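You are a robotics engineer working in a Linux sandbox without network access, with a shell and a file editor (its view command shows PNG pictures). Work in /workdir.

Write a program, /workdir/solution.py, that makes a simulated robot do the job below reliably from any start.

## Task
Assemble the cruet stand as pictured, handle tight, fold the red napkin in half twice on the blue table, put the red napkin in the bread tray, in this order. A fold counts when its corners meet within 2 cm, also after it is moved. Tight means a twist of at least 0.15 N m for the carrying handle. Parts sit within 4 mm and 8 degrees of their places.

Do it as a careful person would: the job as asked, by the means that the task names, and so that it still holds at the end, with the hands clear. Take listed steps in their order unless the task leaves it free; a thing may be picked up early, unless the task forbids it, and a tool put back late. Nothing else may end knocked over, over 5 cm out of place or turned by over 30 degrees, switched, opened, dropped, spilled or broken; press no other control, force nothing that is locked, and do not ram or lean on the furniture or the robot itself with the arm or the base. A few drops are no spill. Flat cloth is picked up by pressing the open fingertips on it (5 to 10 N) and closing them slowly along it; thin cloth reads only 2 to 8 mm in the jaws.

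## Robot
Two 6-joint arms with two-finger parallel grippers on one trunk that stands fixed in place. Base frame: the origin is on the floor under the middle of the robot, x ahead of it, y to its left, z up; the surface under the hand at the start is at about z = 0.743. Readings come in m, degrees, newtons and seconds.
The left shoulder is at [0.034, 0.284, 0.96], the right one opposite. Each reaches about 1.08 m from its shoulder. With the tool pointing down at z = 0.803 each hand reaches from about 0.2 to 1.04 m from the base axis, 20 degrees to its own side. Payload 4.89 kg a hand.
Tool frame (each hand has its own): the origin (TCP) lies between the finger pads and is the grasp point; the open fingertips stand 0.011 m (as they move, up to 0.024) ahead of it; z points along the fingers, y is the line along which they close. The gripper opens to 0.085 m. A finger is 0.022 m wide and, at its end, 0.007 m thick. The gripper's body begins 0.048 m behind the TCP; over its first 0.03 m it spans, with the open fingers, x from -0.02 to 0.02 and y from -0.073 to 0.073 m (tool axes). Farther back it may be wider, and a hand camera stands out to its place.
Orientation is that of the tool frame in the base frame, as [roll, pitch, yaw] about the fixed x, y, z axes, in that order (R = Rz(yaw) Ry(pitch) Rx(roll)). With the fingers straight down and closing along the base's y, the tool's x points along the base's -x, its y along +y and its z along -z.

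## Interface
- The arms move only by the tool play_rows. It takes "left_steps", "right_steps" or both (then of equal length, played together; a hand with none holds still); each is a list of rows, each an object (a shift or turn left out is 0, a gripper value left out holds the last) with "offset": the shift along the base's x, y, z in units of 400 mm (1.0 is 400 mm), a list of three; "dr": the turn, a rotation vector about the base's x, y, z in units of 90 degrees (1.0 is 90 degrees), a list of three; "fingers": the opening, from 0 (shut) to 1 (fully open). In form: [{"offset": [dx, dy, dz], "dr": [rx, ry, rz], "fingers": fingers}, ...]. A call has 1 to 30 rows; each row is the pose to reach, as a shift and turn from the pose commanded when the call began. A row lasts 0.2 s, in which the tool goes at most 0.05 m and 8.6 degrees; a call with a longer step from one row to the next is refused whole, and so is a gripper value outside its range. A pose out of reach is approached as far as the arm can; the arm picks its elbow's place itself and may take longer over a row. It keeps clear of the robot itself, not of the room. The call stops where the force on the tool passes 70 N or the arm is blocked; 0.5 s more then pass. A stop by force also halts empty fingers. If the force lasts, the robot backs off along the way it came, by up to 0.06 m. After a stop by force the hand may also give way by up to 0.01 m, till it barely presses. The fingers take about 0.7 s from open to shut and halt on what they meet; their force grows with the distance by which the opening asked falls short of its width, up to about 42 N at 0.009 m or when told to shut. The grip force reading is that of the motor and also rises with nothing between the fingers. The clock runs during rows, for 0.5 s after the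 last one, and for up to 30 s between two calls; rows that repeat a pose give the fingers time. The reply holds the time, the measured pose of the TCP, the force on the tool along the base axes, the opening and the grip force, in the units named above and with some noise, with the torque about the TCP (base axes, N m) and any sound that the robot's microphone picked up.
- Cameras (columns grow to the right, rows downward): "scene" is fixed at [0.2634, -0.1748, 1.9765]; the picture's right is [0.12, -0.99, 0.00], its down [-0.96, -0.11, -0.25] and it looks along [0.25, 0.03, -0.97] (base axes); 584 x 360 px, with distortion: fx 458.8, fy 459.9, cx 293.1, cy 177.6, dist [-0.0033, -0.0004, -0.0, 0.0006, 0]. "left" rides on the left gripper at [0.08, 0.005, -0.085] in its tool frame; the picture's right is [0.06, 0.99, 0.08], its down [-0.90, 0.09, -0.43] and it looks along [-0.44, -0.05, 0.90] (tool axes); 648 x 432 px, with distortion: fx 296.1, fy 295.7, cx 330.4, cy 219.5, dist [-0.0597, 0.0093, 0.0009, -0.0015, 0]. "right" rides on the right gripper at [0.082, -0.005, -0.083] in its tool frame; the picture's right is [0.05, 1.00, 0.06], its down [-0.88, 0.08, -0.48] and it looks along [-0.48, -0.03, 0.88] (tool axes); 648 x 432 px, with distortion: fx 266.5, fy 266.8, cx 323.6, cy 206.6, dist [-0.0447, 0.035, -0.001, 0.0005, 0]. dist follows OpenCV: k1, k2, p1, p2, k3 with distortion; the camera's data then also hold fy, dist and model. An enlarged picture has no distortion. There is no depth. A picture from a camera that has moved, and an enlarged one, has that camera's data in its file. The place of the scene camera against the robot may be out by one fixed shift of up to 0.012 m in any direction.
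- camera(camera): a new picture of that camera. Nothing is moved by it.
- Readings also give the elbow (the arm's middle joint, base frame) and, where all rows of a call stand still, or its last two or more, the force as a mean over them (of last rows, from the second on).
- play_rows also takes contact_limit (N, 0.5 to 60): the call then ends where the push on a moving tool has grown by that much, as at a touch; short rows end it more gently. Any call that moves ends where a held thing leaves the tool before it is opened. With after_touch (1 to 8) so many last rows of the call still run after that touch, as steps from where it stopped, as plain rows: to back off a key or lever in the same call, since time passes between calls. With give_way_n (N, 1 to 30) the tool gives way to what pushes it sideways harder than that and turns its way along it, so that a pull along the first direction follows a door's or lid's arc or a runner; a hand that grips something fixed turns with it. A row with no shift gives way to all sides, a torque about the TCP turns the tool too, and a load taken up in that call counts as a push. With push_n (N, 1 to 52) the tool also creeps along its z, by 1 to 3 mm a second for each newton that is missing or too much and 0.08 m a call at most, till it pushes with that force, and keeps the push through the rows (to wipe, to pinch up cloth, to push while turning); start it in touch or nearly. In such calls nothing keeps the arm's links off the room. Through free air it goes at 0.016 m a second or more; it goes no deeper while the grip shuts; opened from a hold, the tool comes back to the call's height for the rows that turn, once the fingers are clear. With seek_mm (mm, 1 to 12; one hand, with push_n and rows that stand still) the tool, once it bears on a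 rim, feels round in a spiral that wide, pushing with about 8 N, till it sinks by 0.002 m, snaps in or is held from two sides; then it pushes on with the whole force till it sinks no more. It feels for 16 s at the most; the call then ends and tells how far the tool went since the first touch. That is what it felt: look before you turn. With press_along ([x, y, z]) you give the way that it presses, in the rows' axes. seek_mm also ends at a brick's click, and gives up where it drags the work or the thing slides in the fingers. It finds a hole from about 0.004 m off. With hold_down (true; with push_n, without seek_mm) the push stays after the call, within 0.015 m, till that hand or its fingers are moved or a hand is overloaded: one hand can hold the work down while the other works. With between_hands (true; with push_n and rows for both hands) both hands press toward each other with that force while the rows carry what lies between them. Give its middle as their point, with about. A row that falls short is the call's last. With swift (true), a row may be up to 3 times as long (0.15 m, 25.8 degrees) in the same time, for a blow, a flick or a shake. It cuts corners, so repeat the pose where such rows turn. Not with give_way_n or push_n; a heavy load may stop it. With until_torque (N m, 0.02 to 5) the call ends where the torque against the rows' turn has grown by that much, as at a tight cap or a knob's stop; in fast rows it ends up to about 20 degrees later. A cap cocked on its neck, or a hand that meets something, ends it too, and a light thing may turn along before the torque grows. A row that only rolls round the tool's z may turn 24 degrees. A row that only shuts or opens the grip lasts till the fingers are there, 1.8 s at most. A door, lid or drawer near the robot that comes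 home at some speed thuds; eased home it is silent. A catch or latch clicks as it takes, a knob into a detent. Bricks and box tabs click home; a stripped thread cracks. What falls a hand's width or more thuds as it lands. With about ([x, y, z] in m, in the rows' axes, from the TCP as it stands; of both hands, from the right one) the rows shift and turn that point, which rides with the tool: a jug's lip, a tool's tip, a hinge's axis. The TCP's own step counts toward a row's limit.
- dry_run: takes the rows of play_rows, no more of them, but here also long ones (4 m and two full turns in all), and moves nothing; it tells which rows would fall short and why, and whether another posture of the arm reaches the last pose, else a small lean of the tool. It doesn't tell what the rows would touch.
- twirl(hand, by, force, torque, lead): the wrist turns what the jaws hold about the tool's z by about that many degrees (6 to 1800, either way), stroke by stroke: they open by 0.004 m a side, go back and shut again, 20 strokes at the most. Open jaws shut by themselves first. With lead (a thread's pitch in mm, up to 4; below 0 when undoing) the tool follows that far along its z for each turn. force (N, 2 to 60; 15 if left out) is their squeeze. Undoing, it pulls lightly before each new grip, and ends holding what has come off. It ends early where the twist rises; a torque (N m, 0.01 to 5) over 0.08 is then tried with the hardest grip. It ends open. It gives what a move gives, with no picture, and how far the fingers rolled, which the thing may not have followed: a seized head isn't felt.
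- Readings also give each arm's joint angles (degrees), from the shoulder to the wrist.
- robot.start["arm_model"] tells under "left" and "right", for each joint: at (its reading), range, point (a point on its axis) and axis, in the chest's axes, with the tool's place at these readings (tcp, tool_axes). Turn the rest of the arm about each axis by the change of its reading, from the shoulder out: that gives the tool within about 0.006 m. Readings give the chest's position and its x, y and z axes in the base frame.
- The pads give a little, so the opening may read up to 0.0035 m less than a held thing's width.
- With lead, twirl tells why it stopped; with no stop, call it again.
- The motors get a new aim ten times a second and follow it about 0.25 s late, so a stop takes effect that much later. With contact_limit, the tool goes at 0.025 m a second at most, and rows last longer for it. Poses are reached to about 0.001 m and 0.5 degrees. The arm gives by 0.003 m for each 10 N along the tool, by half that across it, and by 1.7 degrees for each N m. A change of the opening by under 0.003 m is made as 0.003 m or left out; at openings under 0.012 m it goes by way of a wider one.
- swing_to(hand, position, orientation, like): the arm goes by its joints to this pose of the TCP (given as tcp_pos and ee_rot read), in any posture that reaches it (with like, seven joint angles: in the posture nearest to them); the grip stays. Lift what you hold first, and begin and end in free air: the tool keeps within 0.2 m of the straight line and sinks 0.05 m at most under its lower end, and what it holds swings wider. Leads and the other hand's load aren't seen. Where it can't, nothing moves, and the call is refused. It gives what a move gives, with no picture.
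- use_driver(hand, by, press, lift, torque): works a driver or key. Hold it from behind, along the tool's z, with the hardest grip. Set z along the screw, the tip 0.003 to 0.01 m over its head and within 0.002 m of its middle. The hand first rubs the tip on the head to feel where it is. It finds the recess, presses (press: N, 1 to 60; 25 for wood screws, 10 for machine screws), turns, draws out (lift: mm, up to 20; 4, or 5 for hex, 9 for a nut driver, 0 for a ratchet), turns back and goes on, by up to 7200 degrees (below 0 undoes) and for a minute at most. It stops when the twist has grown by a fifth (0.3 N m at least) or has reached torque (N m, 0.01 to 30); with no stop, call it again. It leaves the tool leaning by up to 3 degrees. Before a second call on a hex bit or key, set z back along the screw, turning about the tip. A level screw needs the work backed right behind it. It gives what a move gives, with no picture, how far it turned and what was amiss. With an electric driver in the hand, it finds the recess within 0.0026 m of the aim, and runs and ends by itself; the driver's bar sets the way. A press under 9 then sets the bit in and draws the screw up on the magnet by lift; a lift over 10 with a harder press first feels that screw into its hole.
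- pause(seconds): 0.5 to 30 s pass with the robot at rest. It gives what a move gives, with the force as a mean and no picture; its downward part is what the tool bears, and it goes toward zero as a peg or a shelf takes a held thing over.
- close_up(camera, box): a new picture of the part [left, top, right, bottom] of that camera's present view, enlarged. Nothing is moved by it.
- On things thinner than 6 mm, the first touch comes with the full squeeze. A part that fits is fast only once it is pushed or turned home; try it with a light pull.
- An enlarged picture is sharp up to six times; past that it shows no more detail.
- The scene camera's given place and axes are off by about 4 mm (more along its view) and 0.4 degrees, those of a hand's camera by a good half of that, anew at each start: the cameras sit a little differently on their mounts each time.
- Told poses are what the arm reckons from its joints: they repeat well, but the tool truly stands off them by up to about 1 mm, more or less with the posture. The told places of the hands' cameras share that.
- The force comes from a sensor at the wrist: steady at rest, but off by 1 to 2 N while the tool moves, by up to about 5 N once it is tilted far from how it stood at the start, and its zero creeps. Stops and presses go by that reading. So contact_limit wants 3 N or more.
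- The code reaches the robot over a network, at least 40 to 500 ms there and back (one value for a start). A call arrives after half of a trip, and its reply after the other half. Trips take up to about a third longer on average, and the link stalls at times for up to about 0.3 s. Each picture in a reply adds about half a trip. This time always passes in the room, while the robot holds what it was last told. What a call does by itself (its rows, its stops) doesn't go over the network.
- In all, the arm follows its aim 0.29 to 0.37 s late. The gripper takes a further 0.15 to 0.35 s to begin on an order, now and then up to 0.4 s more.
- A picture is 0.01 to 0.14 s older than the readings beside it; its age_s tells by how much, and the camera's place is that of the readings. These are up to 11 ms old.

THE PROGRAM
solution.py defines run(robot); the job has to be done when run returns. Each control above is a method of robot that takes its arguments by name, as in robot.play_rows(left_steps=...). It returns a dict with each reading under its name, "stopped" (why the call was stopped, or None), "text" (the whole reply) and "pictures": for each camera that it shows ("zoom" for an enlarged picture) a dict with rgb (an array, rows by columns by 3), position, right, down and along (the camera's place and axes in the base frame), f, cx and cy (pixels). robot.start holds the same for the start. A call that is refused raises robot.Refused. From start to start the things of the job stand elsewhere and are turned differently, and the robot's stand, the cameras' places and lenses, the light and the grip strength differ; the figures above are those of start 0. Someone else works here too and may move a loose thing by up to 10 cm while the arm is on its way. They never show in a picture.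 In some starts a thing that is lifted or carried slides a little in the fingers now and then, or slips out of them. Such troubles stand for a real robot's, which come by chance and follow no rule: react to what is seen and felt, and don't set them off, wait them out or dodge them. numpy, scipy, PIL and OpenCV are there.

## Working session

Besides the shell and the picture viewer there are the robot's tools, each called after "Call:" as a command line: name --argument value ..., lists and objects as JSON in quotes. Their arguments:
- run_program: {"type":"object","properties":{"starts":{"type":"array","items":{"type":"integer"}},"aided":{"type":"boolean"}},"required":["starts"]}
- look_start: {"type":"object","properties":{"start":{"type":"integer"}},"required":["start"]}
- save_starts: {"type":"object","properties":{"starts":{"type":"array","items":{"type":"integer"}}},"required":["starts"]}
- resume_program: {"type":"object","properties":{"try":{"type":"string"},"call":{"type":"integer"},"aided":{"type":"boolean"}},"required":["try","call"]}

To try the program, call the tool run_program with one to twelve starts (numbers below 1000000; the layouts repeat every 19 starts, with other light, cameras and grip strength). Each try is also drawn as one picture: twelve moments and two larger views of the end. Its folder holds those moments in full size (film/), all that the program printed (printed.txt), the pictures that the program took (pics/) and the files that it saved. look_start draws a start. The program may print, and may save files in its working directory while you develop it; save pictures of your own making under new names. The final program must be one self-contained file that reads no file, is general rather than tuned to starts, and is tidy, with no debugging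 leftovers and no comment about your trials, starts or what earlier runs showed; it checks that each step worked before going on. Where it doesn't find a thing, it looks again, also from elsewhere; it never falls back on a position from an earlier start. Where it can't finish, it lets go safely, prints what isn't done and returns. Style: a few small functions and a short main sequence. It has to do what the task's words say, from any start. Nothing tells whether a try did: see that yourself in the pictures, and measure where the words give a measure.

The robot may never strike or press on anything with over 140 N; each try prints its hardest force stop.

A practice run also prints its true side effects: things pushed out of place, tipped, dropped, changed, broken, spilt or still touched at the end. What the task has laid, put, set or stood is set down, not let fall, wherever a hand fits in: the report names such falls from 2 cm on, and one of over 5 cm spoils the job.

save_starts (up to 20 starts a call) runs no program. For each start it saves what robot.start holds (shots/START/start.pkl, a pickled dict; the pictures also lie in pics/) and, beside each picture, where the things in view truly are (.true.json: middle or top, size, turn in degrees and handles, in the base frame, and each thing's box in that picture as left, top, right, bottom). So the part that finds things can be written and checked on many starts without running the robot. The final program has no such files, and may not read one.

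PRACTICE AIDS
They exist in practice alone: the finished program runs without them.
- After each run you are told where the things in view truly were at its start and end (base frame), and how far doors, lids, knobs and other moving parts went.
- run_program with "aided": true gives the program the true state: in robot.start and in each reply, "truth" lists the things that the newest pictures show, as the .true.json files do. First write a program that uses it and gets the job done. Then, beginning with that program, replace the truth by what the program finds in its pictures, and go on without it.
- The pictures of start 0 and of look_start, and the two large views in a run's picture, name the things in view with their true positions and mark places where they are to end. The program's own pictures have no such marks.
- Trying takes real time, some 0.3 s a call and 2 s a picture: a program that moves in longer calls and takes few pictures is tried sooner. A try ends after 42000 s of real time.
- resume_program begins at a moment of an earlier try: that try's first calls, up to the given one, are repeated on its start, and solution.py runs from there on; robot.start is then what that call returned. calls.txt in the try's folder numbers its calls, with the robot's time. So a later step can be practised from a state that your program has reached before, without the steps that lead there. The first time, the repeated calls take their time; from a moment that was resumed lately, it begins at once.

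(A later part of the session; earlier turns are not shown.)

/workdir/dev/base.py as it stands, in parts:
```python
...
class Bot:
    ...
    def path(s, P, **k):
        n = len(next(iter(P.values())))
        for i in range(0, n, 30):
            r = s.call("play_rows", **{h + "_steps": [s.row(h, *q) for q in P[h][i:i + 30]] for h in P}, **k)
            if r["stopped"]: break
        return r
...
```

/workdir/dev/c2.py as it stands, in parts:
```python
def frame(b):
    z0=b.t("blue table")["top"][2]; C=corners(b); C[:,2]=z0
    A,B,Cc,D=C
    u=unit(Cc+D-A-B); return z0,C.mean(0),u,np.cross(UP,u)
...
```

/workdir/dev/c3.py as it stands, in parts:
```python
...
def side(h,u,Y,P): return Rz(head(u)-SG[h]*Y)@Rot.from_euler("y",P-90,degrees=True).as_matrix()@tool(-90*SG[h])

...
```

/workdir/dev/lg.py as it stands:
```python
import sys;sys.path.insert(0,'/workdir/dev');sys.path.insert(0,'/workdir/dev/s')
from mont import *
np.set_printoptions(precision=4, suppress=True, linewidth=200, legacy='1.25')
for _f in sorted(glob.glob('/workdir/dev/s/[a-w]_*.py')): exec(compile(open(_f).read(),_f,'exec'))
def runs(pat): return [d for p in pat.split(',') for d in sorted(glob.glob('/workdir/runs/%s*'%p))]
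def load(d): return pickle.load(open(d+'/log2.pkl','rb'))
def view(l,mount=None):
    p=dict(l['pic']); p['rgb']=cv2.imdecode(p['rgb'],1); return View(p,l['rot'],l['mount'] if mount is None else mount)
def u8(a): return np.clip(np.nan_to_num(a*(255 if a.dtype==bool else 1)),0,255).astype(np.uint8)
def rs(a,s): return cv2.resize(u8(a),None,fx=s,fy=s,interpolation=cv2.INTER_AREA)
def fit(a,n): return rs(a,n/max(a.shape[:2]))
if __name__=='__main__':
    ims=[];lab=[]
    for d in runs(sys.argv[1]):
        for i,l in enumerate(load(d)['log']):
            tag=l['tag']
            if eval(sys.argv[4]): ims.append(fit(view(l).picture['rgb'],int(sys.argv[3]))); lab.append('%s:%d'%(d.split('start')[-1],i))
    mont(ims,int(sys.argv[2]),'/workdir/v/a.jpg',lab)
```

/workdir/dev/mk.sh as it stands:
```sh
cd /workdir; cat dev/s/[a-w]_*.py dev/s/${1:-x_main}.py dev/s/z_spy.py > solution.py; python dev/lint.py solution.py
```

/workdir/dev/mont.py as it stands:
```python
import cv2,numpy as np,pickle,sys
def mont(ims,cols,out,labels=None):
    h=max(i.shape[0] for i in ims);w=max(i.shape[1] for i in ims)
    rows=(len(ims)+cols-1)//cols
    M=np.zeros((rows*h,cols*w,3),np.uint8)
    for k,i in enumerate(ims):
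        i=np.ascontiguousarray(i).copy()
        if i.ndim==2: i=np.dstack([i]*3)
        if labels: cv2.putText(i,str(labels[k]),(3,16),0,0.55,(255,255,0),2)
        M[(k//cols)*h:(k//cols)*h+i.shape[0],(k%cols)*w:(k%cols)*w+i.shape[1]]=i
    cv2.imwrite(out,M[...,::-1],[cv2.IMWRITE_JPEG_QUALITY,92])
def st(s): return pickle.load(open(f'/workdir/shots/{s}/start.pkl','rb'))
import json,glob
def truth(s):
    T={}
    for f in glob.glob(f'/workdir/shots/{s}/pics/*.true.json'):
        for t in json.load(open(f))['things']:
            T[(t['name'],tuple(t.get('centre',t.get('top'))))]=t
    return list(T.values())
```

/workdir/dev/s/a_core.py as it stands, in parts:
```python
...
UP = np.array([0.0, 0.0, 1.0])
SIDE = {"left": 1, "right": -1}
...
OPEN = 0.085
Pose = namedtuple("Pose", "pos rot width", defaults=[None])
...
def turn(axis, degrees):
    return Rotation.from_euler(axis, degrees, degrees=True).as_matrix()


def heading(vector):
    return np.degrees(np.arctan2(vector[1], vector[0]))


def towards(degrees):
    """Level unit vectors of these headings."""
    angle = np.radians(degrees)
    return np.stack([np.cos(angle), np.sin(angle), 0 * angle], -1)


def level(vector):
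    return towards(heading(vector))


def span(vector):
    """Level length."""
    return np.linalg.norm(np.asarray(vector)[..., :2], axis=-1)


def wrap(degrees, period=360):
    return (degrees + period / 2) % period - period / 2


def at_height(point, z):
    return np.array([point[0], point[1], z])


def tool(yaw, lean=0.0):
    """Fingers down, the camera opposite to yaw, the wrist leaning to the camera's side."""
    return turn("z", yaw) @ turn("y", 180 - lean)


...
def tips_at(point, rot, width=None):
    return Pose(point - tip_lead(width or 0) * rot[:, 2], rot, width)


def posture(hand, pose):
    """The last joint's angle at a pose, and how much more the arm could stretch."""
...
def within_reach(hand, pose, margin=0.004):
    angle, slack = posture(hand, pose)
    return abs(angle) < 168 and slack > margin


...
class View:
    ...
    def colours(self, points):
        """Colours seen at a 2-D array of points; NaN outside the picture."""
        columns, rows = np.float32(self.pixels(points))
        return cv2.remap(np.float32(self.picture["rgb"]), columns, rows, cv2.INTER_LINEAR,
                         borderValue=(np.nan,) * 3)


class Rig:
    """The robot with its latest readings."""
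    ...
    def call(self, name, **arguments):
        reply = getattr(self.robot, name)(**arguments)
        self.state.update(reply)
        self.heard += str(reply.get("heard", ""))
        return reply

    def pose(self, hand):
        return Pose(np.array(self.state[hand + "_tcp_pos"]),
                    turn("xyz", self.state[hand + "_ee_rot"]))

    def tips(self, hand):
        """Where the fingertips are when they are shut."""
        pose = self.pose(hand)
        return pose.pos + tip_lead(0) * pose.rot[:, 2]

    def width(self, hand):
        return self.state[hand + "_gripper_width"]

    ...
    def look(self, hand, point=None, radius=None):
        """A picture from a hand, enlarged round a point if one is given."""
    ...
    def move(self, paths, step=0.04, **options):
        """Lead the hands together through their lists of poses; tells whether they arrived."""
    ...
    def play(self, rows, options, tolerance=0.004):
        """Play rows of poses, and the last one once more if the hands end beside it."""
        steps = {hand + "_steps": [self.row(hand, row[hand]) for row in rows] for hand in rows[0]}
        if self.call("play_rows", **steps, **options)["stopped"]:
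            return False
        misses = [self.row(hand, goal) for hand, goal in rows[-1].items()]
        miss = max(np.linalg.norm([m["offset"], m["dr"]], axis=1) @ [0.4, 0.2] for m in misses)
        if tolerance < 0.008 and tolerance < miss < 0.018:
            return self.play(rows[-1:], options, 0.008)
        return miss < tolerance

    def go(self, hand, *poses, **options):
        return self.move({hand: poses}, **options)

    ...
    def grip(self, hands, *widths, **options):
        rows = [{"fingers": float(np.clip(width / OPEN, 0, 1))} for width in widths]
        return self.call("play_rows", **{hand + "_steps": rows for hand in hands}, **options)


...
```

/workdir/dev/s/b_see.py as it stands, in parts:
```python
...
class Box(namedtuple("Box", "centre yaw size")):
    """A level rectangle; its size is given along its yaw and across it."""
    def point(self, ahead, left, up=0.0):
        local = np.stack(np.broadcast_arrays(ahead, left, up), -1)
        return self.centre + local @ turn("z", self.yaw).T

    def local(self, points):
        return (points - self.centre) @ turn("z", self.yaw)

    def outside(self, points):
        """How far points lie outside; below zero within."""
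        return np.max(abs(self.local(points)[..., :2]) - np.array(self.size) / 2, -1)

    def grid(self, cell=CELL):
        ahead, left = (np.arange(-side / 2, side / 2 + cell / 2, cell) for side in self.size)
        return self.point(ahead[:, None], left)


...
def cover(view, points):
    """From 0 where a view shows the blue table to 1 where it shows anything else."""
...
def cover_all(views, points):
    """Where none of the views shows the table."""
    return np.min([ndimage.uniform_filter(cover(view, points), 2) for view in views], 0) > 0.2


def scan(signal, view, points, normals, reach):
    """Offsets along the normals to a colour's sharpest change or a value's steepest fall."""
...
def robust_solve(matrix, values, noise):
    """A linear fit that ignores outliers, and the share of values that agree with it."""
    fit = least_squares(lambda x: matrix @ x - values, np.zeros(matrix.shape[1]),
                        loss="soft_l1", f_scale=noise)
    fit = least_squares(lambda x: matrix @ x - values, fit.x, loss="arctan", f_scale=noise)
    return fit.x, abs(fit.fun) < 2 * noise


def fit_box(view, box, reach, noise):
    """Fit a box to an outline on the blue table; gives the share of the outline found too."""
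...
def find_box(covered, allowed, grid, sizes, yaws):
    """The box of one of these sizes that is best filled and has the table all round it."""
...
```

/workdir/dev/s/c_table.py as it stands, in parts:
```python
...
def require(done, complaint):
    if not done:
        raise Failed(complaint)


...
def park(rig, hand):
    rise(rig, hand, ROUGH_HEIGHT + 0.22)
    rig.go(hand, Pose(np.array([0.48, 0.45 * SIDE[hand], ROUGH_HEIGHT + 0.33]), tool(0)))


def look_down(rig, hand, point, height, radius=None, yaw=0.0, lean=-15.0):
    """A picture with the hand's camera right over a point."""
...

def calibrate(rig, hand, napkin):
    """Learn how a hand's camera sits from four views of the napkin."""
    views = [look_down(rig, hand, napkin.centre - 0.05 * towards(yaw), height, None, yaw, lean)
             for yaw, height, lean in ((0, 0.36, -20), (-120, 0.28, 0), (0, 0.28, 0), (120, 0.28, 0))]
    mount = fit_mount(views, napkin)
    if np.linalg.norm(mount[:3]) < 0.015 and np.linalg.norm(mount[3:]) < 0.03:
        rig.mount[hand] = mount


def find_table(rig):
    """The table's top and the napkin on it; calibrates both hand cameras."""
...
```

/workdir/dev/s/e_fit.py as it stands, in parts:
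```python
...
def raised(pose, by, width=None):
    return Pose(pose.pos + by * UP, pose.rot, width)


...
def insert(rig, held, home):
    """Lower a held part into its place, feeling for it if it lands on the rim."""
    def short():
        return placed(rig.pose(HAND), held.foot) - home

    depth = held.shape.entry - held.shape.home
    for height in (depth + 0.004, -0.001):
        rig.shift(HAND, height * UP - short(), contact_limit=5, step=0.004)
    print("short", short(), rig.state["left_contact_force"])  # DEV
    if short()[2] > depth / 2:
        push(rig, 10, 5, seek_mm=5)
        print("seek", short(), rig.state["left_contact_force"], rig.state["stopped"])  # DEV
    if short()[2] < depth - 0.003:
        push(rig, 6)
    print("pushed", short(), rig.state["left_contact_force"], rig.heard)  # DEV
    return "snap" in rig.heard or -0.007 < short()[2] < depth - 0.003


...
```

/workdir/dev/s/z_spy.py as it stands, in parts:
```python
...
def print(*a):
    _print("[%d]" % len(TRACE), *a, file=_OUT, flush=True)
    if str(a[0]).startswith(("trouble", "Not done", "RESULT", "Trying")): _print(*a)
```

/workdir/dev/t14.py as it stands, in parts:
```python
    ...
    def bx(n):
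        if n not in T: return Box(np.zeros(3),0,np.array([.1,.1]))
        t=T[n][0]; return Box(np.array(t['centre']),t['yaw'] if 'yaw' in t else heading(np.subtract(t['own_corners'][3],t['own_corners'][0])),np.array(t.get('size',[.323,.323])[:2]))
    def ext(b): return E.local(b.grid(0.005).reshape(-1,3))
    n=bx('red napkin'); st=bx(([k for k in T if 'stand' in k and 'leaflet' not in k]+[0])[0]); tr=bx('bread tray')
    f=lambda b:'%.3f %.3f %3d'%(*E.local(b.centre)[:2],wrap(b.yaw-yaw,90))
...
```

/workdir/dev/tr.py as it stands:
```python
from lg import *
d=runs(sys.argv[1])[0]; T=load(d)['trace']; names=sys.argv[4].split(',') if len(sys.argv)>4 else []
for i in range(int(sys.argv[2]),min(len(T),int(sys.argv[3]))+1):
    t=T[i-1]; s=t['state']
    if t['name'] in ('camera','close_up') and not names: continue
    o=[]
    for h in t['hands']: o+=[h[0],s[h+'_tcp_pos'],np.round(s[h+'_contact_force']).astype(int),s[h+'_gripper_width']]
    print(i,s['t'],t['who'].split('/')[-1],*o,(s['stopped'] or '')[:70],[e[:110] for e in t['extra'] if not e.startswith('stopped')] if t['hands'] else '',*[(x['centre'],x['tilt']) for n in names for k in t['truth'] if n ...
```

```bash
cd /workdir; cat > dev/t13.py <<'EOF'
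from lg import *
ims=[];lab=[]
seen=set()
for d in runs('026,028,030'):
    s=d.split('start')[-1]
    if s in seen: continue
    try: L=load(d)['log']
    except Exception as e: continue
    seen.add(s)
    ls=[l for l in L if 'calibrate' in l['tag'] and l['cam']=='left']
    if not ls: continue
    mount=[x for x in L if x['cam']=='left'][-1]['mount']
    T=ls[0]['truth']; C=np.array(T['red napkin'][0]['own_corners'])
    out=[]
    for i in range(4):
        a,b=C[i],C[(i+1)%4]; n=np.cross(level(b-a),UP); n*=np.sign(n@(a-C.mean(0))); sh=np.linspace(0.03,0.97,11)
        o=[]
        for l in ls:
            off,st=scan(cover,view(l,mount),a+sh[:,None]*(b-a),np.tile(n,(11,1)),0.02); o.append(np.where(st>0.3,off,np.nan))
        out.append(np.nan_to_num(np.nanmedian(o,0)*1000,nan=99).round().astype(int).tolist())
    print(s,'%d'%heading(C[3]-C[0]),'%d'%heading(C[1]-C[0]),str(out).replace(' ',''))
    if len(ims)<3: ims.append(u8(view(ls[0],mount).colours(Box(C.mean(0),0,(.4,.4)).grid(0.0008)))[::-1,::-1]); lab.append(s)
mont(ims,3,'/workdir/v/a.jpg',lab)
for s in list(range(20))+[24,43,62,81,100]:
    for t in truth(s):
        if t['name']=='red napkin': C=np.array(t['own_corners']); print(s,'%d'%heading(C[3]-C[0]),'%d'%(1000*span(C[1]-C[0])),end='; '); break
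EOF
python dev/t13.py 2>&1 | grep -v Warn
```

```text
  out.append(np.nan_to_num(np.nanmedian(o,0)*1000,nan=99).round().astype(int).tolist())
38 -4 -93 [[2,-2,-7,-8,-8,-6,-6,-5,-2,0,5],[3,1,1,2,5,8,9,5,2,3,3],[3,2,1,3,9,10,11,7,4,5,4],[2,-3,-7,-5,-5,-5,-2,-4,-2,0,2]]
40 6 -82 [[3,-1,-7,-7,-7,-7,-6,-6,-3,-1,3],[3,1,1,3,7,9,9,5,2,3,4],[5,4,3,5,10,12,13,9,5,6,5],[2,-3,-8,-5,-6,-5,-3,-5,-4,-1,1]]
44 -2 -91 [[3,-1,-7,-7,-8,-6,-6,-5,-3,0,4],[2,0,0,2,6,9,9,5,3,3,3],[3,3,1,4,10,11,12,8,5,6,4],[3,-3,-6,-4,-5,-4,-3,-5,-2,0,3]]
56 -4 -93 [[5,0,-5,-6,-6,-5,-5,-5,-2,0,4],[4,1,1,2,5,7,8,5,3,3,3],[5,4,3,5,10,11,12,8,4,3,2],[2,-2,-6,-3,-5,-4,-2,-3,-2,0,3]]
39 -2 -91 [[5,1,-5,-5,-5,-4,-4,-4,-1,1,5],[5,3,2,4,7,11,11,7,5,5,4],[5,5,4,6,11,12,13,10,7,7,5],[5,-1,-5,-3,-3,-3,-1,-2,-1,1,3]]
41 1 -87 [[5,1,-5,-5,-6,-5,-4,-4,-1,1,5],[3,1,1,3,7,10,11,6,3,3,4],[5,3,3,5,10,12,13,9,5,6,5],[3,-2,-6,-4,-5,-3,-1,-3,-2,0,3]]
42 -3 -91 [[3,-1,-7,-7,-8,-7,-7,-7,-3,-2,3],[3,1,0,1,5,9,11,6,4,5,5],[5,5,4,6,11,13,13,10,7,7,6],[3,-2,-5,-4,-5,-4,-2,-4,-2,0,2]]
45 0 -88 [[5,0,-5,-5,-6,-5,-5,-5,-3,-1,3],[4,1,1,3,7,10,10,5,3,3,3],[5,4,3,6,10,11,12,9,6,6,5],[5,-1,-5,-3,-4,-4,-2,-3,-3,0,2]]
46 1 -87 [[1,-4,-8,-7,-7,-7,-6,-5,-3,0,4],[3,1,1,3,6,6,99,99,0,2,6],[1,0,-1,1,7,9,9,4,2,6,4],[-1,-6,-9,-8,-9,-7,-5,-7,-4,-1,0]]
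47 -3 -92 [[2,-2,-7,-9,-9,-7,-6,-7,-5,-2,2],[6,4,3,5,7,10,10,7,10,9,10],[9,9,8,11,15,17,18,13,11,11,9],[-1,-6,-9,-7,-5,-4,-2,-4,-2,1,3]]
48 -7 -95 [[3,-1,-6,-8,-8,-7,-7,-7,-5,-3,1],[5,3,3,4,8,11,11,6,4,5,4],[3,3,1,4,9,11,11,7,4,3,1],[1,-5,-9,-7,-8,-7,-5,-7,-6,-3,-1]]
50 1 -87 [[2,-2,-7,-9,-9,-7,-7,-7,-5,-1,1],[2,1,0,3,7,11,11,9,7,7,8],[8,7,5,9,14,16,16,11,9,9,8],[1,-4,-8,-6,-5,-4,-1,-4,-2,1,3]]
51 -8 -97 [[3,0,-5,-6,-6,-4,-4,-3,-1,2,6],[5,2,2,4,8,11,10,7,5,7,6],[8,5,4,7,13,15,16,12,9,9,8],[4,-1,-5,-2,-2,-1,1,-1,0,3,5]]
0 -4 322; 1 -2 322; 2 6 322; 3 1 323; 4 -2 322; 5 5 323; 6 -2 323; 7 0 323; 8 1 323; 9 -3 323; 10 -7 322; 11 -3 323; 12 1 323; 13 -8 323; 14 -2 323; 15 -1 323; 16 -3 323; 17 -6 323; 18 -4 322; 19 -4 322; 24 5 323; 43 5 323; 62 5 323; 81 5 323; 100 5 323; 
```

View /workdir/v/a.jpg

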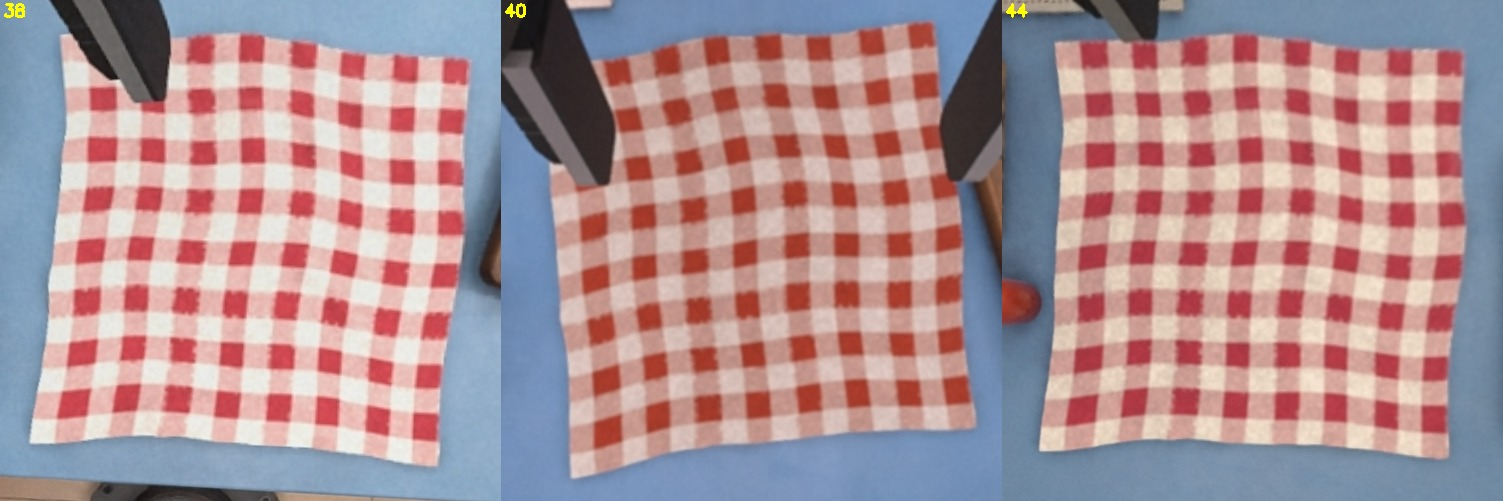

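```bash
cd /workdir; cat > dev/s/f_cloth.py <<'EOF'


# ---------------------------------------------------------------- handling cloth

OVERHANG, BITE_OUT, BITE_IN = 0.027, 0.015, 0.027


def front_edge(rig, table):
    """A frame on the table's front edge, measured from right above it."""
    edge = Box(table.point(-table.size[0] / 2, 0), table.yaw, None)
    view, left = look_down(rig, "right", edge.centre, 0.3), np.linspace(-0.25, 0.25, 50)
    offset, strength = scan(cover, view, edge.point(0, left), towards(edge.yaw + 0 * left), 0.03)
    x, agrees = robust_solve(np.c_[1 + 0 * left, -left], offset, 0.001)
    require(np.mean(agrees & (strength > 0.3)) > 0.5, "the table's edge is not found")
    return Box(edge.point(x[0], 0), edge.yaw + np.degrees(x[1]), None)


def find_cloth(rig, edge, rough):
    """A view from above of the napkin near where it should be, and the box that it fills."""
    view = look_down(rig, "right", rough.centre, 0.15 + 0.65 * min(rough.size), None, 90)
    grid = rough._replace(size=np.add(rough.size, 0.3)).grid()
    off_table = edge.local(grid)[..., 0] < 0.002
    covered = np.where(off_table, 0.6, cover(view, grid))
    box = find_box(covered, span(grid - rough.centre) < 0.12, grid, [rough.size],
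                   rough.yaw + np.arange(-20, 21, 2))
    print("filled", covered[(box.outside(grid) < 0) & ~off_table].mean(), edge.local(box.centre), box.yaw - edge.yaw)  # DEV
    require(covered[(box.outside(grid) < 0) & ~off_table].mean() > 0.9, "the napkin is not flat")
    return view, box


def trace(view, point, outward, aside, reach):
    """Move a point outward or inward, in line with the cloth's edge a little to its side."""
    points = point + aside + np.linspace(0, 0.012, 7)[:, None] * level(aside)
    offset, strength = scan(cover, view, points, outward + 0 * points, reach)
    return point + np.median(offset) * outward * (np.median(strength) > 0.25)


def cloth_corner(view, box, ahead, left, reach=0.015):
    """The cloth's corner near that corner of a box."""
    corner = box.point(*np.multiply(box.size, [ahead, left]) / 2)
    normals = ahead * towards(box.yaw), left * towards(box.yaw + 90)
    for inset, (outward, other) in product((reach + 0.005, 0.008), (normals[::-1], normals)):
        corner = trace(view, corner, outward, -inset * other, inset)
    return corner


def holds_cloth(rig, hands):
    return all(rig.width(hand) > 0.0008 for hand in hands)


def sideways(hand, yaw, lean, roll=0):
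    """The fingers slant down toward yaw, one above the other unless they are rolled."""
    return tool(yaw, lean) @ turn("z", SIDE[hand] * (90 - roll))


def scoop(rig, edge, bites):
    """Bring one finger of each hand up under cloth that overhangs the table, and grip it."""
    def lower_tip(hand, back, up, width=OPEN):
        rot = sideways(hand, edge.yaw - 78 * SIDE[hand], 40)
        between = width / 2 * rot[:, 1] * np.sign(rot[2, 1])
        return tips_at(bites[hand] - back * level(rot[:, 2]) + up * UP + between, rot, width)

    def high(hand):
        beside = edge.point(0.03, edge.local(bites[hand])[1] + 0.1 * SIDE[hand], 0.24)
        return Pose(beside, tool(-90 * SIDE[hand], 20), OPEN)

    ready = rig.move({hand: [high(hand), lower_tip(hand, 0.06, 0.1), lower_tip(hand, 0.06, 0.04)]
                      for hand in bites})
    for hand in bites:
        closing = [lower_tip(hand, 0, 0.004, width) for width in (OPEN, *np.arange(7, 1, -1) / 100, 0)]
        ready = (ready and rig.go(hand, lower_tip(hand, 0.045, -0.035), contact_limit=8)
                 and rig.go(hand, lower_tip(hand, 0, -0.038), *closing, step=0.01))
        rig.grip([hand], 0)
        print("scoop", hand, rig.width(hand), rig.state[hand + "_contact_force"], ready)  # DEV
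    return ready and holds_cloth(rig, bites)


def slip_out(rig, hands):
    """Open a little and draw the fingers out from under the cloth."""
    def way_out(pose):
        return [Pose(pose.pos - back * level(pose.rot[:, 2]) + up * UP, pose.rot, 0.016)
                for back, up in [(0, 0.003)] * 4 + [(0.024, 0.022), (0.035, 0.08)]]

    rig.move({hand: way_out(rig.pose(hand)) for hand in hands}, step=0.01)


def slide(rig, start, end, degrees):
    """Press on the napkin with the open fingertips and move and turn it as a whole."""
    rot = tool(-degrees)
    rig.go("right", *(tips_at(start + up * UP, rot, OPEN) for up in (0.08, 0.016)))
    rig.call("play_rows", right_steps=[{}] * 8, push_n=4)
    shares = np.r_[np.linspace(0, 1, 4 + int(max(span(end - start) / 0.012, abs(degrees) / 6))), 1]
    rig.call("play_rows", push_n=4, right_steps=[
        {"offset": (share * (end - start) / 0.4).tolist(), "dr": [0, 0, share * degrees / 90]}
        for share in shares])
    print("slid", rig.state["right_contact_force"], rig.pose("right").pos - end, rig.state["stopped"])  # DEV
    rig.shift("right", 0.06 * UP, step=0.02)


# ---------------------------------------------------------------- folding

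def pinch_middle(rig, napkin):
    """Pinch up the napkin at both ends of its middle line, the left hand at the near end."""
    spots = {hand: napkin.point(-0.14 * side, 0) for hand, side in SIDE.items()}
    rots = {hand: max((tool(napkin.yaw, lean) for lean in range(0, 45, 3)), key=lambda rot: all(
        within_reach(hand, tips_at(spots[hand] + [0.01, 0, up], rot), 0.01) for up in (0, 0.17)))
        for hand in SIDE}

    def over(hand, up, aside=0):
        return tips_at(spots[hand] + [0, aside * SIDE[hand], up], rots[hand], 0.04)

    rig.move({hand: [over(hand, 0.22, 0.12), over(hand, 0.14)] for hand in SIDE})
    for hand, inset in (("left", 0.0335), ("right", -0.0135)):
        view = rig.look(hand)
        corners = [cloth_corner(view, napkin, -SIDE[hand], left) for left in (1, -1)]
        print("corners", corners, span(corners[0] - corners[1]), np.degrees(np.arcsin(-rots[hand][2, 0])))  # DEV
        spots[hand] = np.mean(corners, 0) + inset * towards(napkin.yaw)
    require(rig.move({hand: [over(hand, 0.05), over(hand, 0.01)] for hand in SIDE}),
            "the way to the napkin is blocked")
    rig.grip(SIDE, *[0.04] * 7, 0.03, 0.02, 0, 0, push_n=7)
    return spots


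def fold_once(rig, edge, napkin, lane):
    """Lift the napkin by its middle line and lay it down double, one end over the table's edge."""
    spots = pinch_middle(rig, find_cloth(rig, edge, napkin)[1])
    gripped, line = holds_cloth(rig, SIDE), spots["right"] - spots["left"]
    crease = Box(edge.point(0.0335 - OVERHANG, lane + 0.075), edge.yaw + 2, None)

    def laying(hand, ahead):
        rot = rig.pose(hand).rot
        turned = turn("z", crease.yaw - heading(line)) @ rot
        return [tips_at(spots[hand] + 0.17 * UP, rot),
                *(tips_at(crease.point(ahead, -0.185 * share, 0.012 + 0.158 * share), turned)
                  for share in np.linspace(1, 0, 15))]

    if gripped:
        print("lay",  # DEV
        rig.move({"left": laying("left", 0), "right": laying("right", span(line))}, step=0.02)
        , rig.width("left"), rig.width("right"))  # DEV
    rig.grip(SIDE, 0.045)
    rig.move({hand: [raised(rig.pose(hand), 0.1)] for hand in SIDE}, step=0.03)
    park(rig, "left")
    require(gripped, "the napkin is not in the fingers")
    return Box(crease.point(0.131, -0.075), crease.yaw, (0.325, 0.16))


def fold_again(rig, edge, strip):
    """Take the strip's near corners over the table's edge and lay them on its far corners."""
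    view, strip = find_cloth(rig, edge, strip)
    ahead, left = towards(edge.yaw), towards(edge.yaw + 90)
    print("far", edge.local(cloth_corner(view, strip, 1, -1)), edge.local(cloth_corner(view, strip, 1, 1)))  # DEV
    bites = {}
    for hand in ("right", "left"):
        rim = edge.point(0, edge.local(strip.point(-0.14, 0.08 * SIDE[hand]))[1])
        rim = trace(view, rim, SIDE[hand] * left, 0.006 * ahead, 0.015)
        print("rim", edge.local(rim))  # DEV
        bites[hand] = rim - BITE_OUT * ahead - BITE_IN * SIDE[hand] * left
    require(scoop(rig, edge, bites), "the napkin is not in the fingers")
    show("scooped", edge, rig)  # DEV

    def lead(*stations, step):
        print("lead",  # DEV
        rig.move({hand: [tips_at(bites[hand] + shift + up * UP,
                                 sideways(hand, edge.yaw - yaw * SIDE[hand], lean, roll))
                         for shift, up, yaw, lean, roll in stations] for hand in bites}, step)
        )  # DEV

    lead((0.005 * ahead, 0.025, 78, 38, 25), (0.05 * ahead, 0.075, 82, 30, 85),
         (0.15 * ahead, 0.12, 85, 28, 115), (0.21 * ahead, 0.085, 88, 28, 135), step=0.02)
    far = cloth_corner(rig.look("right"), strip._replace(centre=strip.point(-0.012, 0)), 1, -1, 0.022)
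    show("apex", edge, rig); print("far", edge.local(far))  # DEV
    shift = far - 0.0215 * ahead + 0.0175 * left - bites["right"]
    lead((shift - 0.03 * ahead, 0.05, 90, 28, 150), (shift, 0.015, 90, 28, 172), step=0.012)
    show("laid", edge, rig)  # DEV
    slip_out(rig, bites)
    park(rig, "left")
    return Box(far - 0.08 * (ahead - left), edge.yaw, (0.16, 0.16))


# ---------------------------------------------------------------- the bread tray

def turn_to_edge(rig, edge, square):
    """Turn the folded napkin so that its four corners stand out over the table's edge."""
    view, square = find_cloth(rig, edge, square)
    print("square", [edge.local(cloth_corner(view, square, a, b)) for a in (1, -1) for b in (-1, 1)])  # DEV
    rig.look("right", square.centre, 0.11)  # DEV
    corner = square.local(cloth_corner(view, square, 1, -1))
    goal = edge.point(-corner[1] - OVERHANG, edge.local(square.centre)[1])
    slide(rig, square.centre, goal, edge.yaw - 90 - square.yaw)
    return Box(goal, edge.yaw, square.size)


def find_tray(rig, edge, square):
    """The tray's rim, to the right of the napkin."""
    right = edge.local(square.centre)[1] - 0.34
    views = [look_down(rig, "right", edge.point(0.2, right + more), 0.38, None, 90) for more in (0.05, -0.08)]
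    grid = Box(edge.point(0.26, right, 0.02), edge.yaw, (0.6, 0.7)).grid()
    inside = edge.local(grid)
    covered = cover_all(views, grid) & (inside[..., 0] > 0) & (inside[..., 1] > -0.52)
    tray = find_box(covered, square.outside(grid) > 0.1, grid, [[side] * 2 for side in (0.215, 0.23, 0.245)],
                    edge.yaw + np.arange(-44, 45, 4))
    tray, share = fit_box(look_down(rig, "right", tray.centre, 0.34, None, tray.yaw), tray, 0.015, 0.001)
    print("tray", edge.local(tray.centre), tray.yaw - edge.yaw, tray.size, share)  # DEV
    require(share > 0.5, "the bread tray is not found")
    return tray._replace(centre=at_height(tray.centre, edge.centre[2] + 0.005))


def lay_in_tray(rig, edge, square, tray):
    """Carry the folded napkin by its four corners and draw it down flat into the tray."""
    view, square = find_cloth(rig, edge, square)
    ahead, left = towards(edge.yaw), towards(edge.yaw + 90)
    rim = edge.point(0, edge.local(square.point(-0.06, -0.08))[1])
    bite = trace(view, rim, -left, 0.006 * ahead, 0.015) - BITE_OUT * ahead + BITE_IN * left
    require(scoop(rig, edge, {"right": bite}), "the napkin is not in the fingers")
    show("t scooped", edge, rig)  # DEV
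    way = Box(tray.point(-0.05, 0.062, -0.005), tray.yaw - 45, None)
    rot, laid = rig.pose("right").rot, sideways("right", tray.yaw - 12, 32)
    hung = sideways("right", tray.yaw - 12, 40)
    print("carry",  # DEV
    rig.go("right", *(tips_at(bite + aside * (ahead + left) + up * UP, rot)
                      for aside, up in ((0, 0.02), (0.05, 0.12), (0.085, 0.26))),
           tips_at(way.point(0.2, 0, 0.26), hung), step=0.02)
    ,  # DEV
    rig.go("right", tips_at(way.point(0.2, 0, 0.225), hung), tips_at(way.point(0.1, 0, 0.13), hung),
           tips_at(way.point(0.02, 0, 0.04), laid), tips_at(way.point(0, 0, 0.016), laid), step=0.012)
    )  # DEV
    slip_out(rig, ["right"])
    look_down(rig, "right", tray.centre, 0.3, 0.16, tray.yaw)  # DEV
EOF
cat > dev/s/x_cloth.py <<'EOF'


def run(robot):
    rig = Rig(robot)
    try:
        table, napkin = find_table(rig)
        park(rig, "left")
        edge = front_edge(rig, table)
        t = [TR[k][0] for k in TR if "stand" in k and "leaflet" not in k][0]
        stand = Box(np.array(t["centre"]), t["yaw"], t["size"][:2])
        napkin = napkin._replace(centre=at_height(napkin.centre, edge.centre[2]))
        lane = min(edge.local(stand.grid())[..., 1].min() - 0.21, edge.local(napkin.centre)[1] + 0.04)
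        show("flat", edge, rig)
        strip = fold_once(rig, edge, napkin, lane); show("RESULT f1", edge, rig)
        square = fold_again(rig, edge, strip); show("RESULT f2", edge, rig)
        square = turn_to_edge(rig, edge, square); show("spun", edge, rig)
        tray = find_tray(rig, edge, square)
        lay_in_tray(rig, edge, square, tray); show("RESULT tray", tray, rig)
    except Failed as trouble:
        print("Not done:", trouble)
EOF
cat >> dev/s/z_spy.py <<'EOF'

def show(tag, frame, rig):
    if "red napkin" not in TR: return
    C = np.array(TR["red napkin"][0]["own_corners"]); mm = lambda x: str(np.round(x * 1000).astype(int).tolist()).replace(" ", "")
    if tag == "flat":
        t = TR["blue table"][0]; yaw = wrap(t["yaw"] + 90, 180)
        print("true edge", mm(frame.local(np.array(t["top"]) - (t["size"][1] / 2 + 0.009) * towards(yaw))), yaw - frame.yaw, C.tolist())
    print(tag, mm(frame.local(C)), "max", mm(np.linalg.norm(C[:, None] - C, axis=2).max()), *([] if "RES" in tag else ["tip", mm(frame.local(rig.tips("right")))]))
EOF
sh dev/mk.sh x_cloth
```

```text
undefined hand in top
undefined side in top
undefined show in fold_again
undefined show in lay_in_tray
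undefined TR in run
undefined show in run
unused: ['Kit', 'assemble'] lines 1212
```

Call:
run_program --starts '[2,9]' --aided true

```text
start 2: the program ran to its end; ended at 114 s after 52 calls; force stops 0; side effects: none; picture: runs/033_start2/film.png
truly, at the start (base frame, m): cruet stand middle [0.687, 0.37, 0.769], turned -83.0 degrees; oil cruet middle [0.705, 0.52, 0.798], turned 128.0 degrees; vinegar cruet middle [0.489, 0.51, 0.798], turned 34.0 degrees; salt pot middle [0.565, 0.426, 0.776], turned -132.0 degrees; paprika pot middle [0.548, 0.283, 0.776], turned 109.0 degrees; cork stopper middle [0.488, 0.265, 0.761], turned 48.0 degrees; cork stopper middle [0.562, 0.523, 0.761], turned 104.0 degrees; carrying handle middle [0.631, 0.531, 0.814], turned -127.0 degrees; red napkin middle [0.599, 0.043, 0.75], its own corners [[0.414, 0.189, 0.75], [0.454, -0.131, 0.75], [0.775, -0.097, 0.75], [0.735, 0.223, 0.75]], 100% lying open; blue table top [0.686, 0.08, 0.749], turned -87.0 degrees; bread tray inside top [0.628, -0.26, 0.754], turned -73.0 degrees; bread tray middle [0.628, -0.26, 0.762], turned -73.0 degrees
truly, at the end (base frame, m): cruet stand middle [0.687, 0.37, 0.769], turned -83.0 degrees; vinegar cruet middle [0.489, 0.51, 0.798], turned 34.0 degrees; salt pot middle [0.565, 0.426, 0.776], turned -132.0 degrees; paprika pot middle [0.548, 0.283, 0.776], turned 109.0 degrees; cork stopper middle [0.488, 0.265, 0.761], turned 48.0 degrees; cork stopper middle [0.562, 0.523, 0.761], turned 104.0 degrees; carrying handle middle [0.631, 0.531, 0.814], turned -127.0 degrees; red napkin middle [0.499, 0.093, 0.749], its own corners [[0.356, 0.055, 0.684], [0.374, -0.017, 0.75], [0.679, 0.031, 0.75], [0.622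, 0.01, 0.751]], 53% lying open; blue table top [0.686, 0.08, 0.749], turned -87.0 degrees; bread tray inside top [0.628, -0.26, 0.754], turned -73.0 degrees; bread tray middle [0.628, -0.26, 0.762], turned -73.0 degrees
RESULT f1 [[-23,-9,-65],[-8,-82,1],[299,-50,1],[241,-68,2]] max 331
Not done: the napkin is not in the fingers

start 9: the program ran to its end; ended at 136 s after 59 calls; force stops 1, the hardest at 80 N; side effects: red napkin is still touched; picture: runs/033_start9/film.png
truly, at the start (base frame, m): cruet stand middle [0.83, 0.075, 0.75], turned -95.0 degrees; oil cruet middle [0.664, 0.243, 0.777], turned -141.0 degrees; vinegar cruet middle [0.879, 0.33, 0.777], turned 54.0 degrees; salt pot middle [0.653, 0.345, 0.757], turned 57.0 degrees; paprika pot middle [0.633, 0.146, 0.757], turned 168.0 degrees; cork stopper middle [0.581, 0.061, 0.743], turned 173.0 degrees; cork stopper middle [0.627, 0.057, 0.743], turned -141.0 degrees; carrying handle middle [0.785, 0.281, 0.791], turned -88.0 degrees; red napkin middle [0.743, -0.179, 0.732], its own corners [[0.583, -0.005, 0.733], [0.571, -0.328, 0.733], [0.894, -0.346, 0.733], [0.906, -0.023, 0.733]], 100% lying open; blue table top [0.825, -0.15, 0.732], turned -93.0 degrees; bread tray inside top [0.755, -0.467, 0.737], turned -94.0 degrees; red tape gun middle [0.779, 0.474, 0.761], turned -4.0 degrees; bread tray middle [0.755, -0.467, 0.745], turned -94.0 degrees
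truly, at the end (base frame, m): cruet stand middle [0.83, 0.075, 0.75], turned -95.0 degrees; oil cruet middle [0.664, 0.243, 0.777], turned -141.0 degrees; vinegar cruet middle [0.879, 0.33, 0.777], turned 54.0 degrees; salt pot middle [0.653, 0.345, 0.757], turned 57.0 degrees; paprika pot middle [0.633, 0.146, 0.757], turned 168.0 degrees; cork stopper middle [0.581, 0.061, 0.743], turned 173.0 degrees; cork stopper middle [0.627, 0.057, 0.743], turned -141.0 degrees; carrying handle middle [0.785, 0.281, 0.791], turned -88.0 degrees; red napkin middle [0.657, -0.187, 0.734], its own corners [[0.487, -0.256, 0.729], [0.492, -0.26, 0.731], [0.814, -0.27, 0.734], [0.81, -0.265, 0.733]], 53% lying open; blue table top [0.825, -0.15, 0.732], turned -93.0 degrees; bread tray inside top [0.755, -0.467, 0.737], turned -94.0 degrees; bread tray middle [0.755, -0.467, 0.745], turned -94.0 degrees
RESULT f1 [[-23,-122,-8],[-19,-125,-3],[303,-118,1],[299,-113,0]] max 326
Not done: the napkin is not in the fingers
```

```bash
cd /workdir; for s in 2 9; do cut -c1-220 runs/033_start$s/out.txt; done; python dev/tr.py 033_start2 32 44 | cut -c1-300;  python dev/tr.py 033_start9 44 60 | cut -c1-300; python dev/lg.py 033 5 380 "'find_table' not in tag and i>2"
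```

```text
[34] true edge [2,-1,0] -0.025599455628324552 [[0.414, 0.189, 0.75], [0.454, -0.131, 0.75], [0.775, -0.097, 0.75], [0.735, 0.223, 0.75]]
[34] flat [[42,122,1],[65,-200,1],[388,-183,1],[365,139,1]] max 461 tip [56,-3,176]
[36] filled 0.9459305989189779 [ 0.2204 -0.0328  0.    ] -5.025599455628324
[38] corners [array([0.4436, 0.195 , 0.7492]), array([ 0.4506, -0.1124,  0.7492])] 0.30751174141991905 7.016709298534876e-15
[39] corners [array([0.7668, 0.1964, 0.7492]), array([ 0.7769, -0.1035,  0.7492])] 0.3001032785188755 7.016709298534876e-15
[42] lay True 0.002 0.002
[46] RESULT f1 [[-23,-9,-65],[-8,-82,1],[299,-50,1],[241,-68,2]] max 331
[49] filled 0.9570401927199643 [0.135  0.0137 0.    ] -4.0
[49] far [ 0.2982 -0.0779  0.    ] [0.2934 0.0951 0.    ]
[49] rim [-0.     -0.0563  0.    ]
[49] rim [0.     0.1068 0.    ]
[51] scoop right 0.0 [-1.3, -0.5, 0.9] False
[52] scoop left 0.0 [1.2, 0.9, -1.2] False
[52] Not done: the napkin is not in the fingers
[34] true edge [1,2,-1] -0.026095966065706744 [[0.583, -0.005, 0.733], [0.571, -0.328, 0.733], [0.894, -0.346, 0.733], [0.906, -0.023, 0.733]]
[34] flat [[58,134,0],[63,-189,0],[387,-190,0],[382,133,0]] max 462 tip [48,4,178]
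[37] filled 0.9755455634187471 [ 0.2264 -0.0299  0.    ] 2.9739040339342933
[39] corners [array([ 0.5818, -0.0018,  0.7326]), array([ 0.571 , -0.333 ,  0.7326])] 0.3314426714296825 7.016709298534876e-15
[40] corners [array([ 0.9092, -0.0192,  0.7326]), array([ 0.8972, -0.3493,  0.7326])] 0.3302847323816898 7.016709298534876e-15
[45] lay True 0.002 0.0024
[49] RESULT f1 [[-23,-122,-8],[-19,-125,-3],[303,-118,1],[299,-113,0]] max 326
[52] filled 0.9829018610095732 [ 0.1473 -0.0456  0.    ] 2.0
[52] far [ 0.3088 -0.1216  0.    ] [0.3093 0.0464 0.    ]
[52] rim [ 0.     -0.1264  0.    ]
[52] rim [-0.      0.0365  0.    ]
[58] scoop right 0.0 [0.2, -1.5, -1.6] False
[59] scoop left 0.0 [0.4, 0.3, 0.4] False
[59] Not done: the napkin is not in the fingers
32 61.7 play l [0.48, 0.4499, 1.0731] [0 0 0] 0.0853  []
33 65.5 play r [0.4409, 0.065, 0.9484] [1 0 0] 0.0848  []
35 69.1 play r [0.6044, 0.0988, 1.008] [ 0  0 -1] 0.0848  []
37 73.8 play l [0.4597, 0.0492, 0.9114] [0 1 0] 0.04 r [0.74, 0.0387, 0.9111] [ 0 -1  0] 0.0408  []
40 76.1 play l [0.4803, 0.0397, 0.7814] [0 0 0] 0.04 r [0.758, 0.0475, 0.7815] [0 0 0] 0.0408  []
41 84.5 grip l [0.4813, 0.0398, 0.7747] [ 0 -1  7] 0.002 r [0.7587, 0.0472, 0.7744] [ 0 -2  7] 0.002  []
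42 91.5 play l [0.3807, 0.1338, 0.7823] [0 0 0] 0.002 r [0.6568, 0.1579, 0.7817] [ 0 -1  2] 0.002  []
43 93.1 grip l [0.3806, 0.1336, 0.7823] [0 0 0] 0.0447 r [0.6572, 0.1579, 0.7804] [ 0 -1  0] 0.0455  []
44 94.7 play l [0.3799, 0.1339, 0.8824] [ 0  0 -1] 0.0452 r [0.6568, 0.1578, 0.8809] [0 0 0] 0.0455  []
44 97.1 play l [0.5249, -0.1459, 0.7915] [ 0 -1  0] 0.002 r [0.8049, -0.1511, 0.7911] [0 0 0] 0.0024  []
45 98.3 play l [0.525, -0.1199, 0.7685] [1 0 1] 0.002 r [0.8046, -0.1248, 0.7689] [0 0 0] 0.0024  []
46 100.0 grip l [0.5251, -0.1199, 0.7684] [ 1 -1  0] 0.0456 r [0.8046, -0.1248, 0.7688] [0 0 0] 0.0448  []
47 101.6 play l [0.5249, -0.1198, 0.8686] [0 0 0] 0.0456 r [0.8046, -0.1249, 0.8679] [0 0 0] 0.0448  []
48 103.0 play l [0.5251, -0.12, 0.9633] [1 0 0] 0.0456  []
49 106.9 play l [0.4797, 0.4502, 1.0727] [0 0 0] 0.0456  []
50 107.9 play r [0.805, -0.125, 0.8886] [0 0 0] 0.0448  []
51 111.3 play r [0.653, -0.1436, 0.8884] [1 1 0] 0.0448  []
53 118.8 play r [0.5167, -0.3078, 0.9281] [ 0 -1 -1] 0.0848 l [0.5302, -0.0551, 0.9283] [1 0 1] 0.0853  []
54 124.6 play r [0.4886, -0.2676, 0.8086] [ 0 -1 -2] 0.0848 l [0.4977, -0.0918, 0.8078] [1 0 1] 0.0853  []
55 128.7 play r [0.4914, -0.2565, 0.733] [ 0 -1 -2] 0.0848  []
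56 129.7 play r [0.4914, -0.2565, 0.733] [ 0 -1 -2] 0.0848  ['right hand out of reach, approached as far as the arm can: row 1 (row 1: joint 6 at its end (1 is at the shoul']
57 132.0 play r [0.4759, -0.2555, 0.7268] [ 0 -1 -2] 0.0848 stopped in row 8 (right hand): the force on the tool passed its limit  ['stops so far: 1, the hardest at 80 N']
58 134.2 grip r [0.4748, -0.2556, 0.7263] [ 0 -2 -2] 0.0  ['stops so far: 1, the hardest at 80 N']
59 136.1 grip l [0.4977, -0.0918, 0.808] [0 0 0] 0.0  ['stops so far: 1, the hardest at 80 N']
```

View /workdir/v/a.jpg

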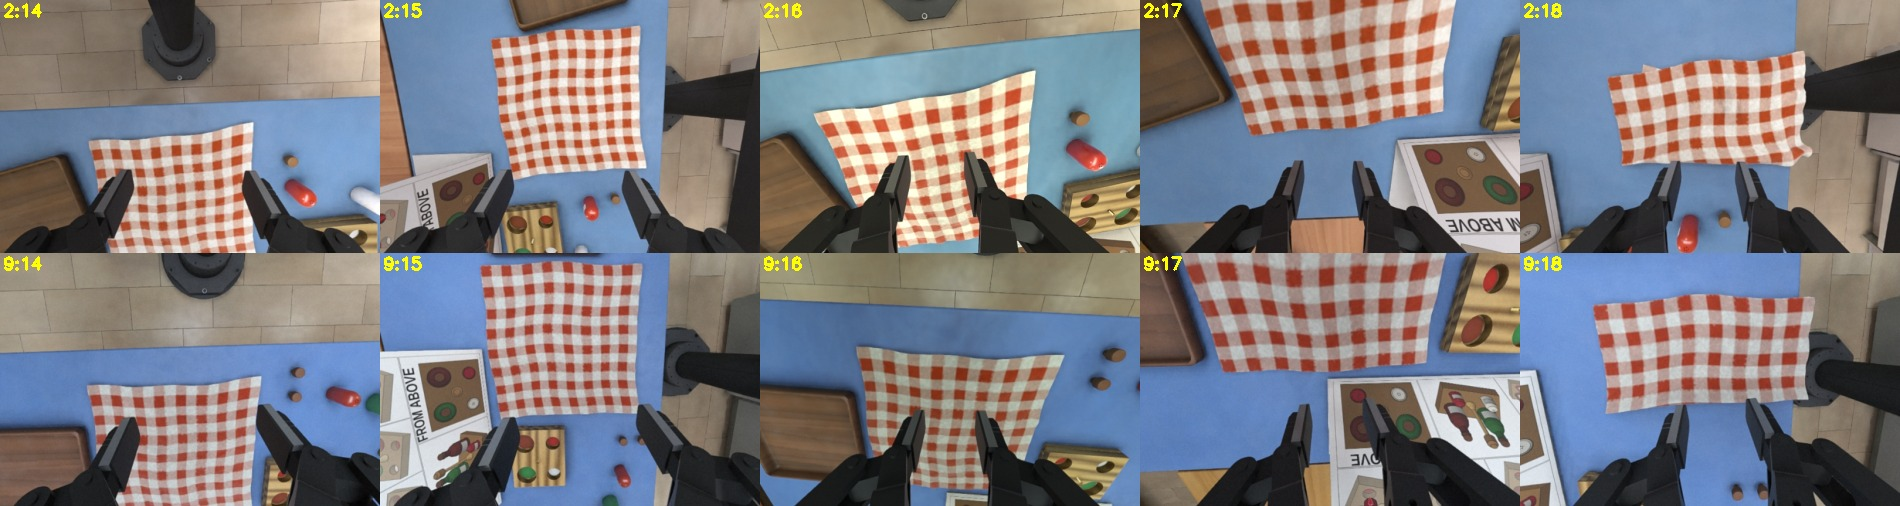

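```bash
cd /workdir; cat > /tmp/t.py <<'EOF'
import sys; sys.path.insert(0,'/workdir/dev')
from lg import *
print([ (j['range']) for j in st(0)['arm_model']['right']['joints']] if 'joints' in st(0)['arm_model']['right'] else st(0)['arm_model']['right'].keys())
for d,r in (('033_start9',range(51,58)),('033_start2',range(49,53))):
  T=load(runs(d)[0])['trace']
  for i in r:
    s=T[i-1]['state']
    for h in T[i-1]['hands']:
        p=Pose(np.array(s[h+'_tcp_pos']),turn('xyz',s[h+'_ee_rot']))
        print(i,h,p.pos,s[h+'_joint angles'],np.round(posture(h,p),3),[e[:200] for e in T[i-1]['extra'] if 'None' not in e])
for x in (0.38,0.45,0.57):
    for h in SIDE:
        print(x,h,[ (y,int(posture(h,tips_at(np.array([x-0.015-0.01,y+SIDE[h]*(0.055+0.045-0.03),0.74]),sideways(h,-78*SIDE[h],40)))[0])) for y in (-0.2,-0.15,-0.1,-0.05,0,0.05,0.1,0.15)])
EOF
python /tmp/t.py
```

```text
dict_keys(['at', 'range', 'point', 'axis', 'slides', 'tcp', 'tool_axes'])
51 right [ 0.653  -0.1436  0.8884] [18.6, 32.2, 0.0, 86.8, 114.4, 104.5, -70.9] [-70.806   0.221] []
53 right [ 0.5167 -0.3078  0.9281] [-17.9, 0.6, 0.0, 126.3, 122.2, 62.1, 12.0] [12.11   0.444] []
53 left [ 0.5302 -0.0551  0.9283] [24.9, 22.2, 0.0, 105.1, 142.4, 65.8, -96.3] [96.281  0.318] []
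54 right [ 0.4886 -0.2676  0.8086] [-19.8, 16.8, 0.0, 142.0, 154.8, 50.3, 173.6] [173.672   0.547] []
54 left [ 0.4977 -0.0918  0.8078] [26.8, 37.5, 0.0, 114.8, 178.3, 58.7, -136.9] [136.905   0.374] []
55 right [ 0.4914 -0.2565  0.733 ] [-18.2, 33.6, 0.0, 141.3, 171.5, 49.9, 175.1] [175.153   0.542] []
56 right [ 0.4914 -0.2565  0.733 ] [-18.2, 33.6, 0.0, 141.3, 171.5, 49.9, 175.1] [175.153   0.542] ['right hand out of reach, approached as far as the arm can: row 1 (row 1: joint 6 at its end (1 is at the shoulder); short by 0.005 m and 1.0 degrees)']
57 right [ 0.4759 -0.2555  0.7268] [-19.9, 36.9, 0.0, 145.6, 181.6, 48.0, 140.2] [140.265   0.571] ['stops so far: 1, the hardest at 80 N', 'stopped in row 8 (right hand): the force on the tool passed its limit at 80 N (the readings are from after the stop); the commanded pose is now the measured one']
50 right [0.3593 0.001  0.8246] [23.8, 23.9, 0.0, 141.9, 190.2, 57.3, -139.7] [-139.642    0.547] ["left hand out of reach, approached as far as the arm can: row 27 (row 27: the arm would meet the robot's body; short by 0.03 m and 0.0 degrees)"]
50 left [0.3496 0.1769 0.8553] [-9.8, -6.5, 0.0, 159.5, 157.6, 50.2, -173.1] [172.984   0.666] ["left hand out of reach, approached as far as the arm can: row 27 (row 27: the arm would meet the robot's body; short by 0.03 m and 0.0 degrees)"]
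51 right [0.3595 0.0009 0.8244] [23.7, 23.9, 0.0, 141.9, 190.2, 57.4, -139.7] [-139.537    0.546] []
52 left [0.3494 0.177  0.8553] [-9.8, -6.6, 0.0, 159.6, 157.5, 50.2, -173.1] [173.036   0.666] []
0.38 left [(-0.2, 121), (-0.15, 126), (-0.1, 133), (-0.05, 141), (0, 151), (0.05, 164), (0.1, 179), (0.15, -165)]
0.38 right [(-0.2, 151), (-0.15, 165), (-0.1, -179), (-0.05, -164), (0, -151), (0.05, -141), (0.1, -133), (0.15, -126)]
0.45 left [(-0.2, 126), (-0.15, 131), (-0.1, 137), (-0.05, 145), (0, 154), (0.05, 164), (0.1, 176), (0.15, -172)]
0.45 right [(-0.2, 160), (-0.15, 172), (-0.1, -176), (-0.05, -164), (0, -154), (0.05, -145), (0.1, -137), (0.15, -131)]
0.57 left [(-0.2, 133), (-0.15, 137), (-0.1, 143), (-0.05, 149), (0, 156), (0.05, 164), (0.1, 172), (0.15, -178)]
0.57 right [(-0.2, 170), (-0.15, 178), (-0.1, -172), (-0.05, -164), (0, -156), (0.05, -149), (0.1, -143), (0.15, -137)]
```

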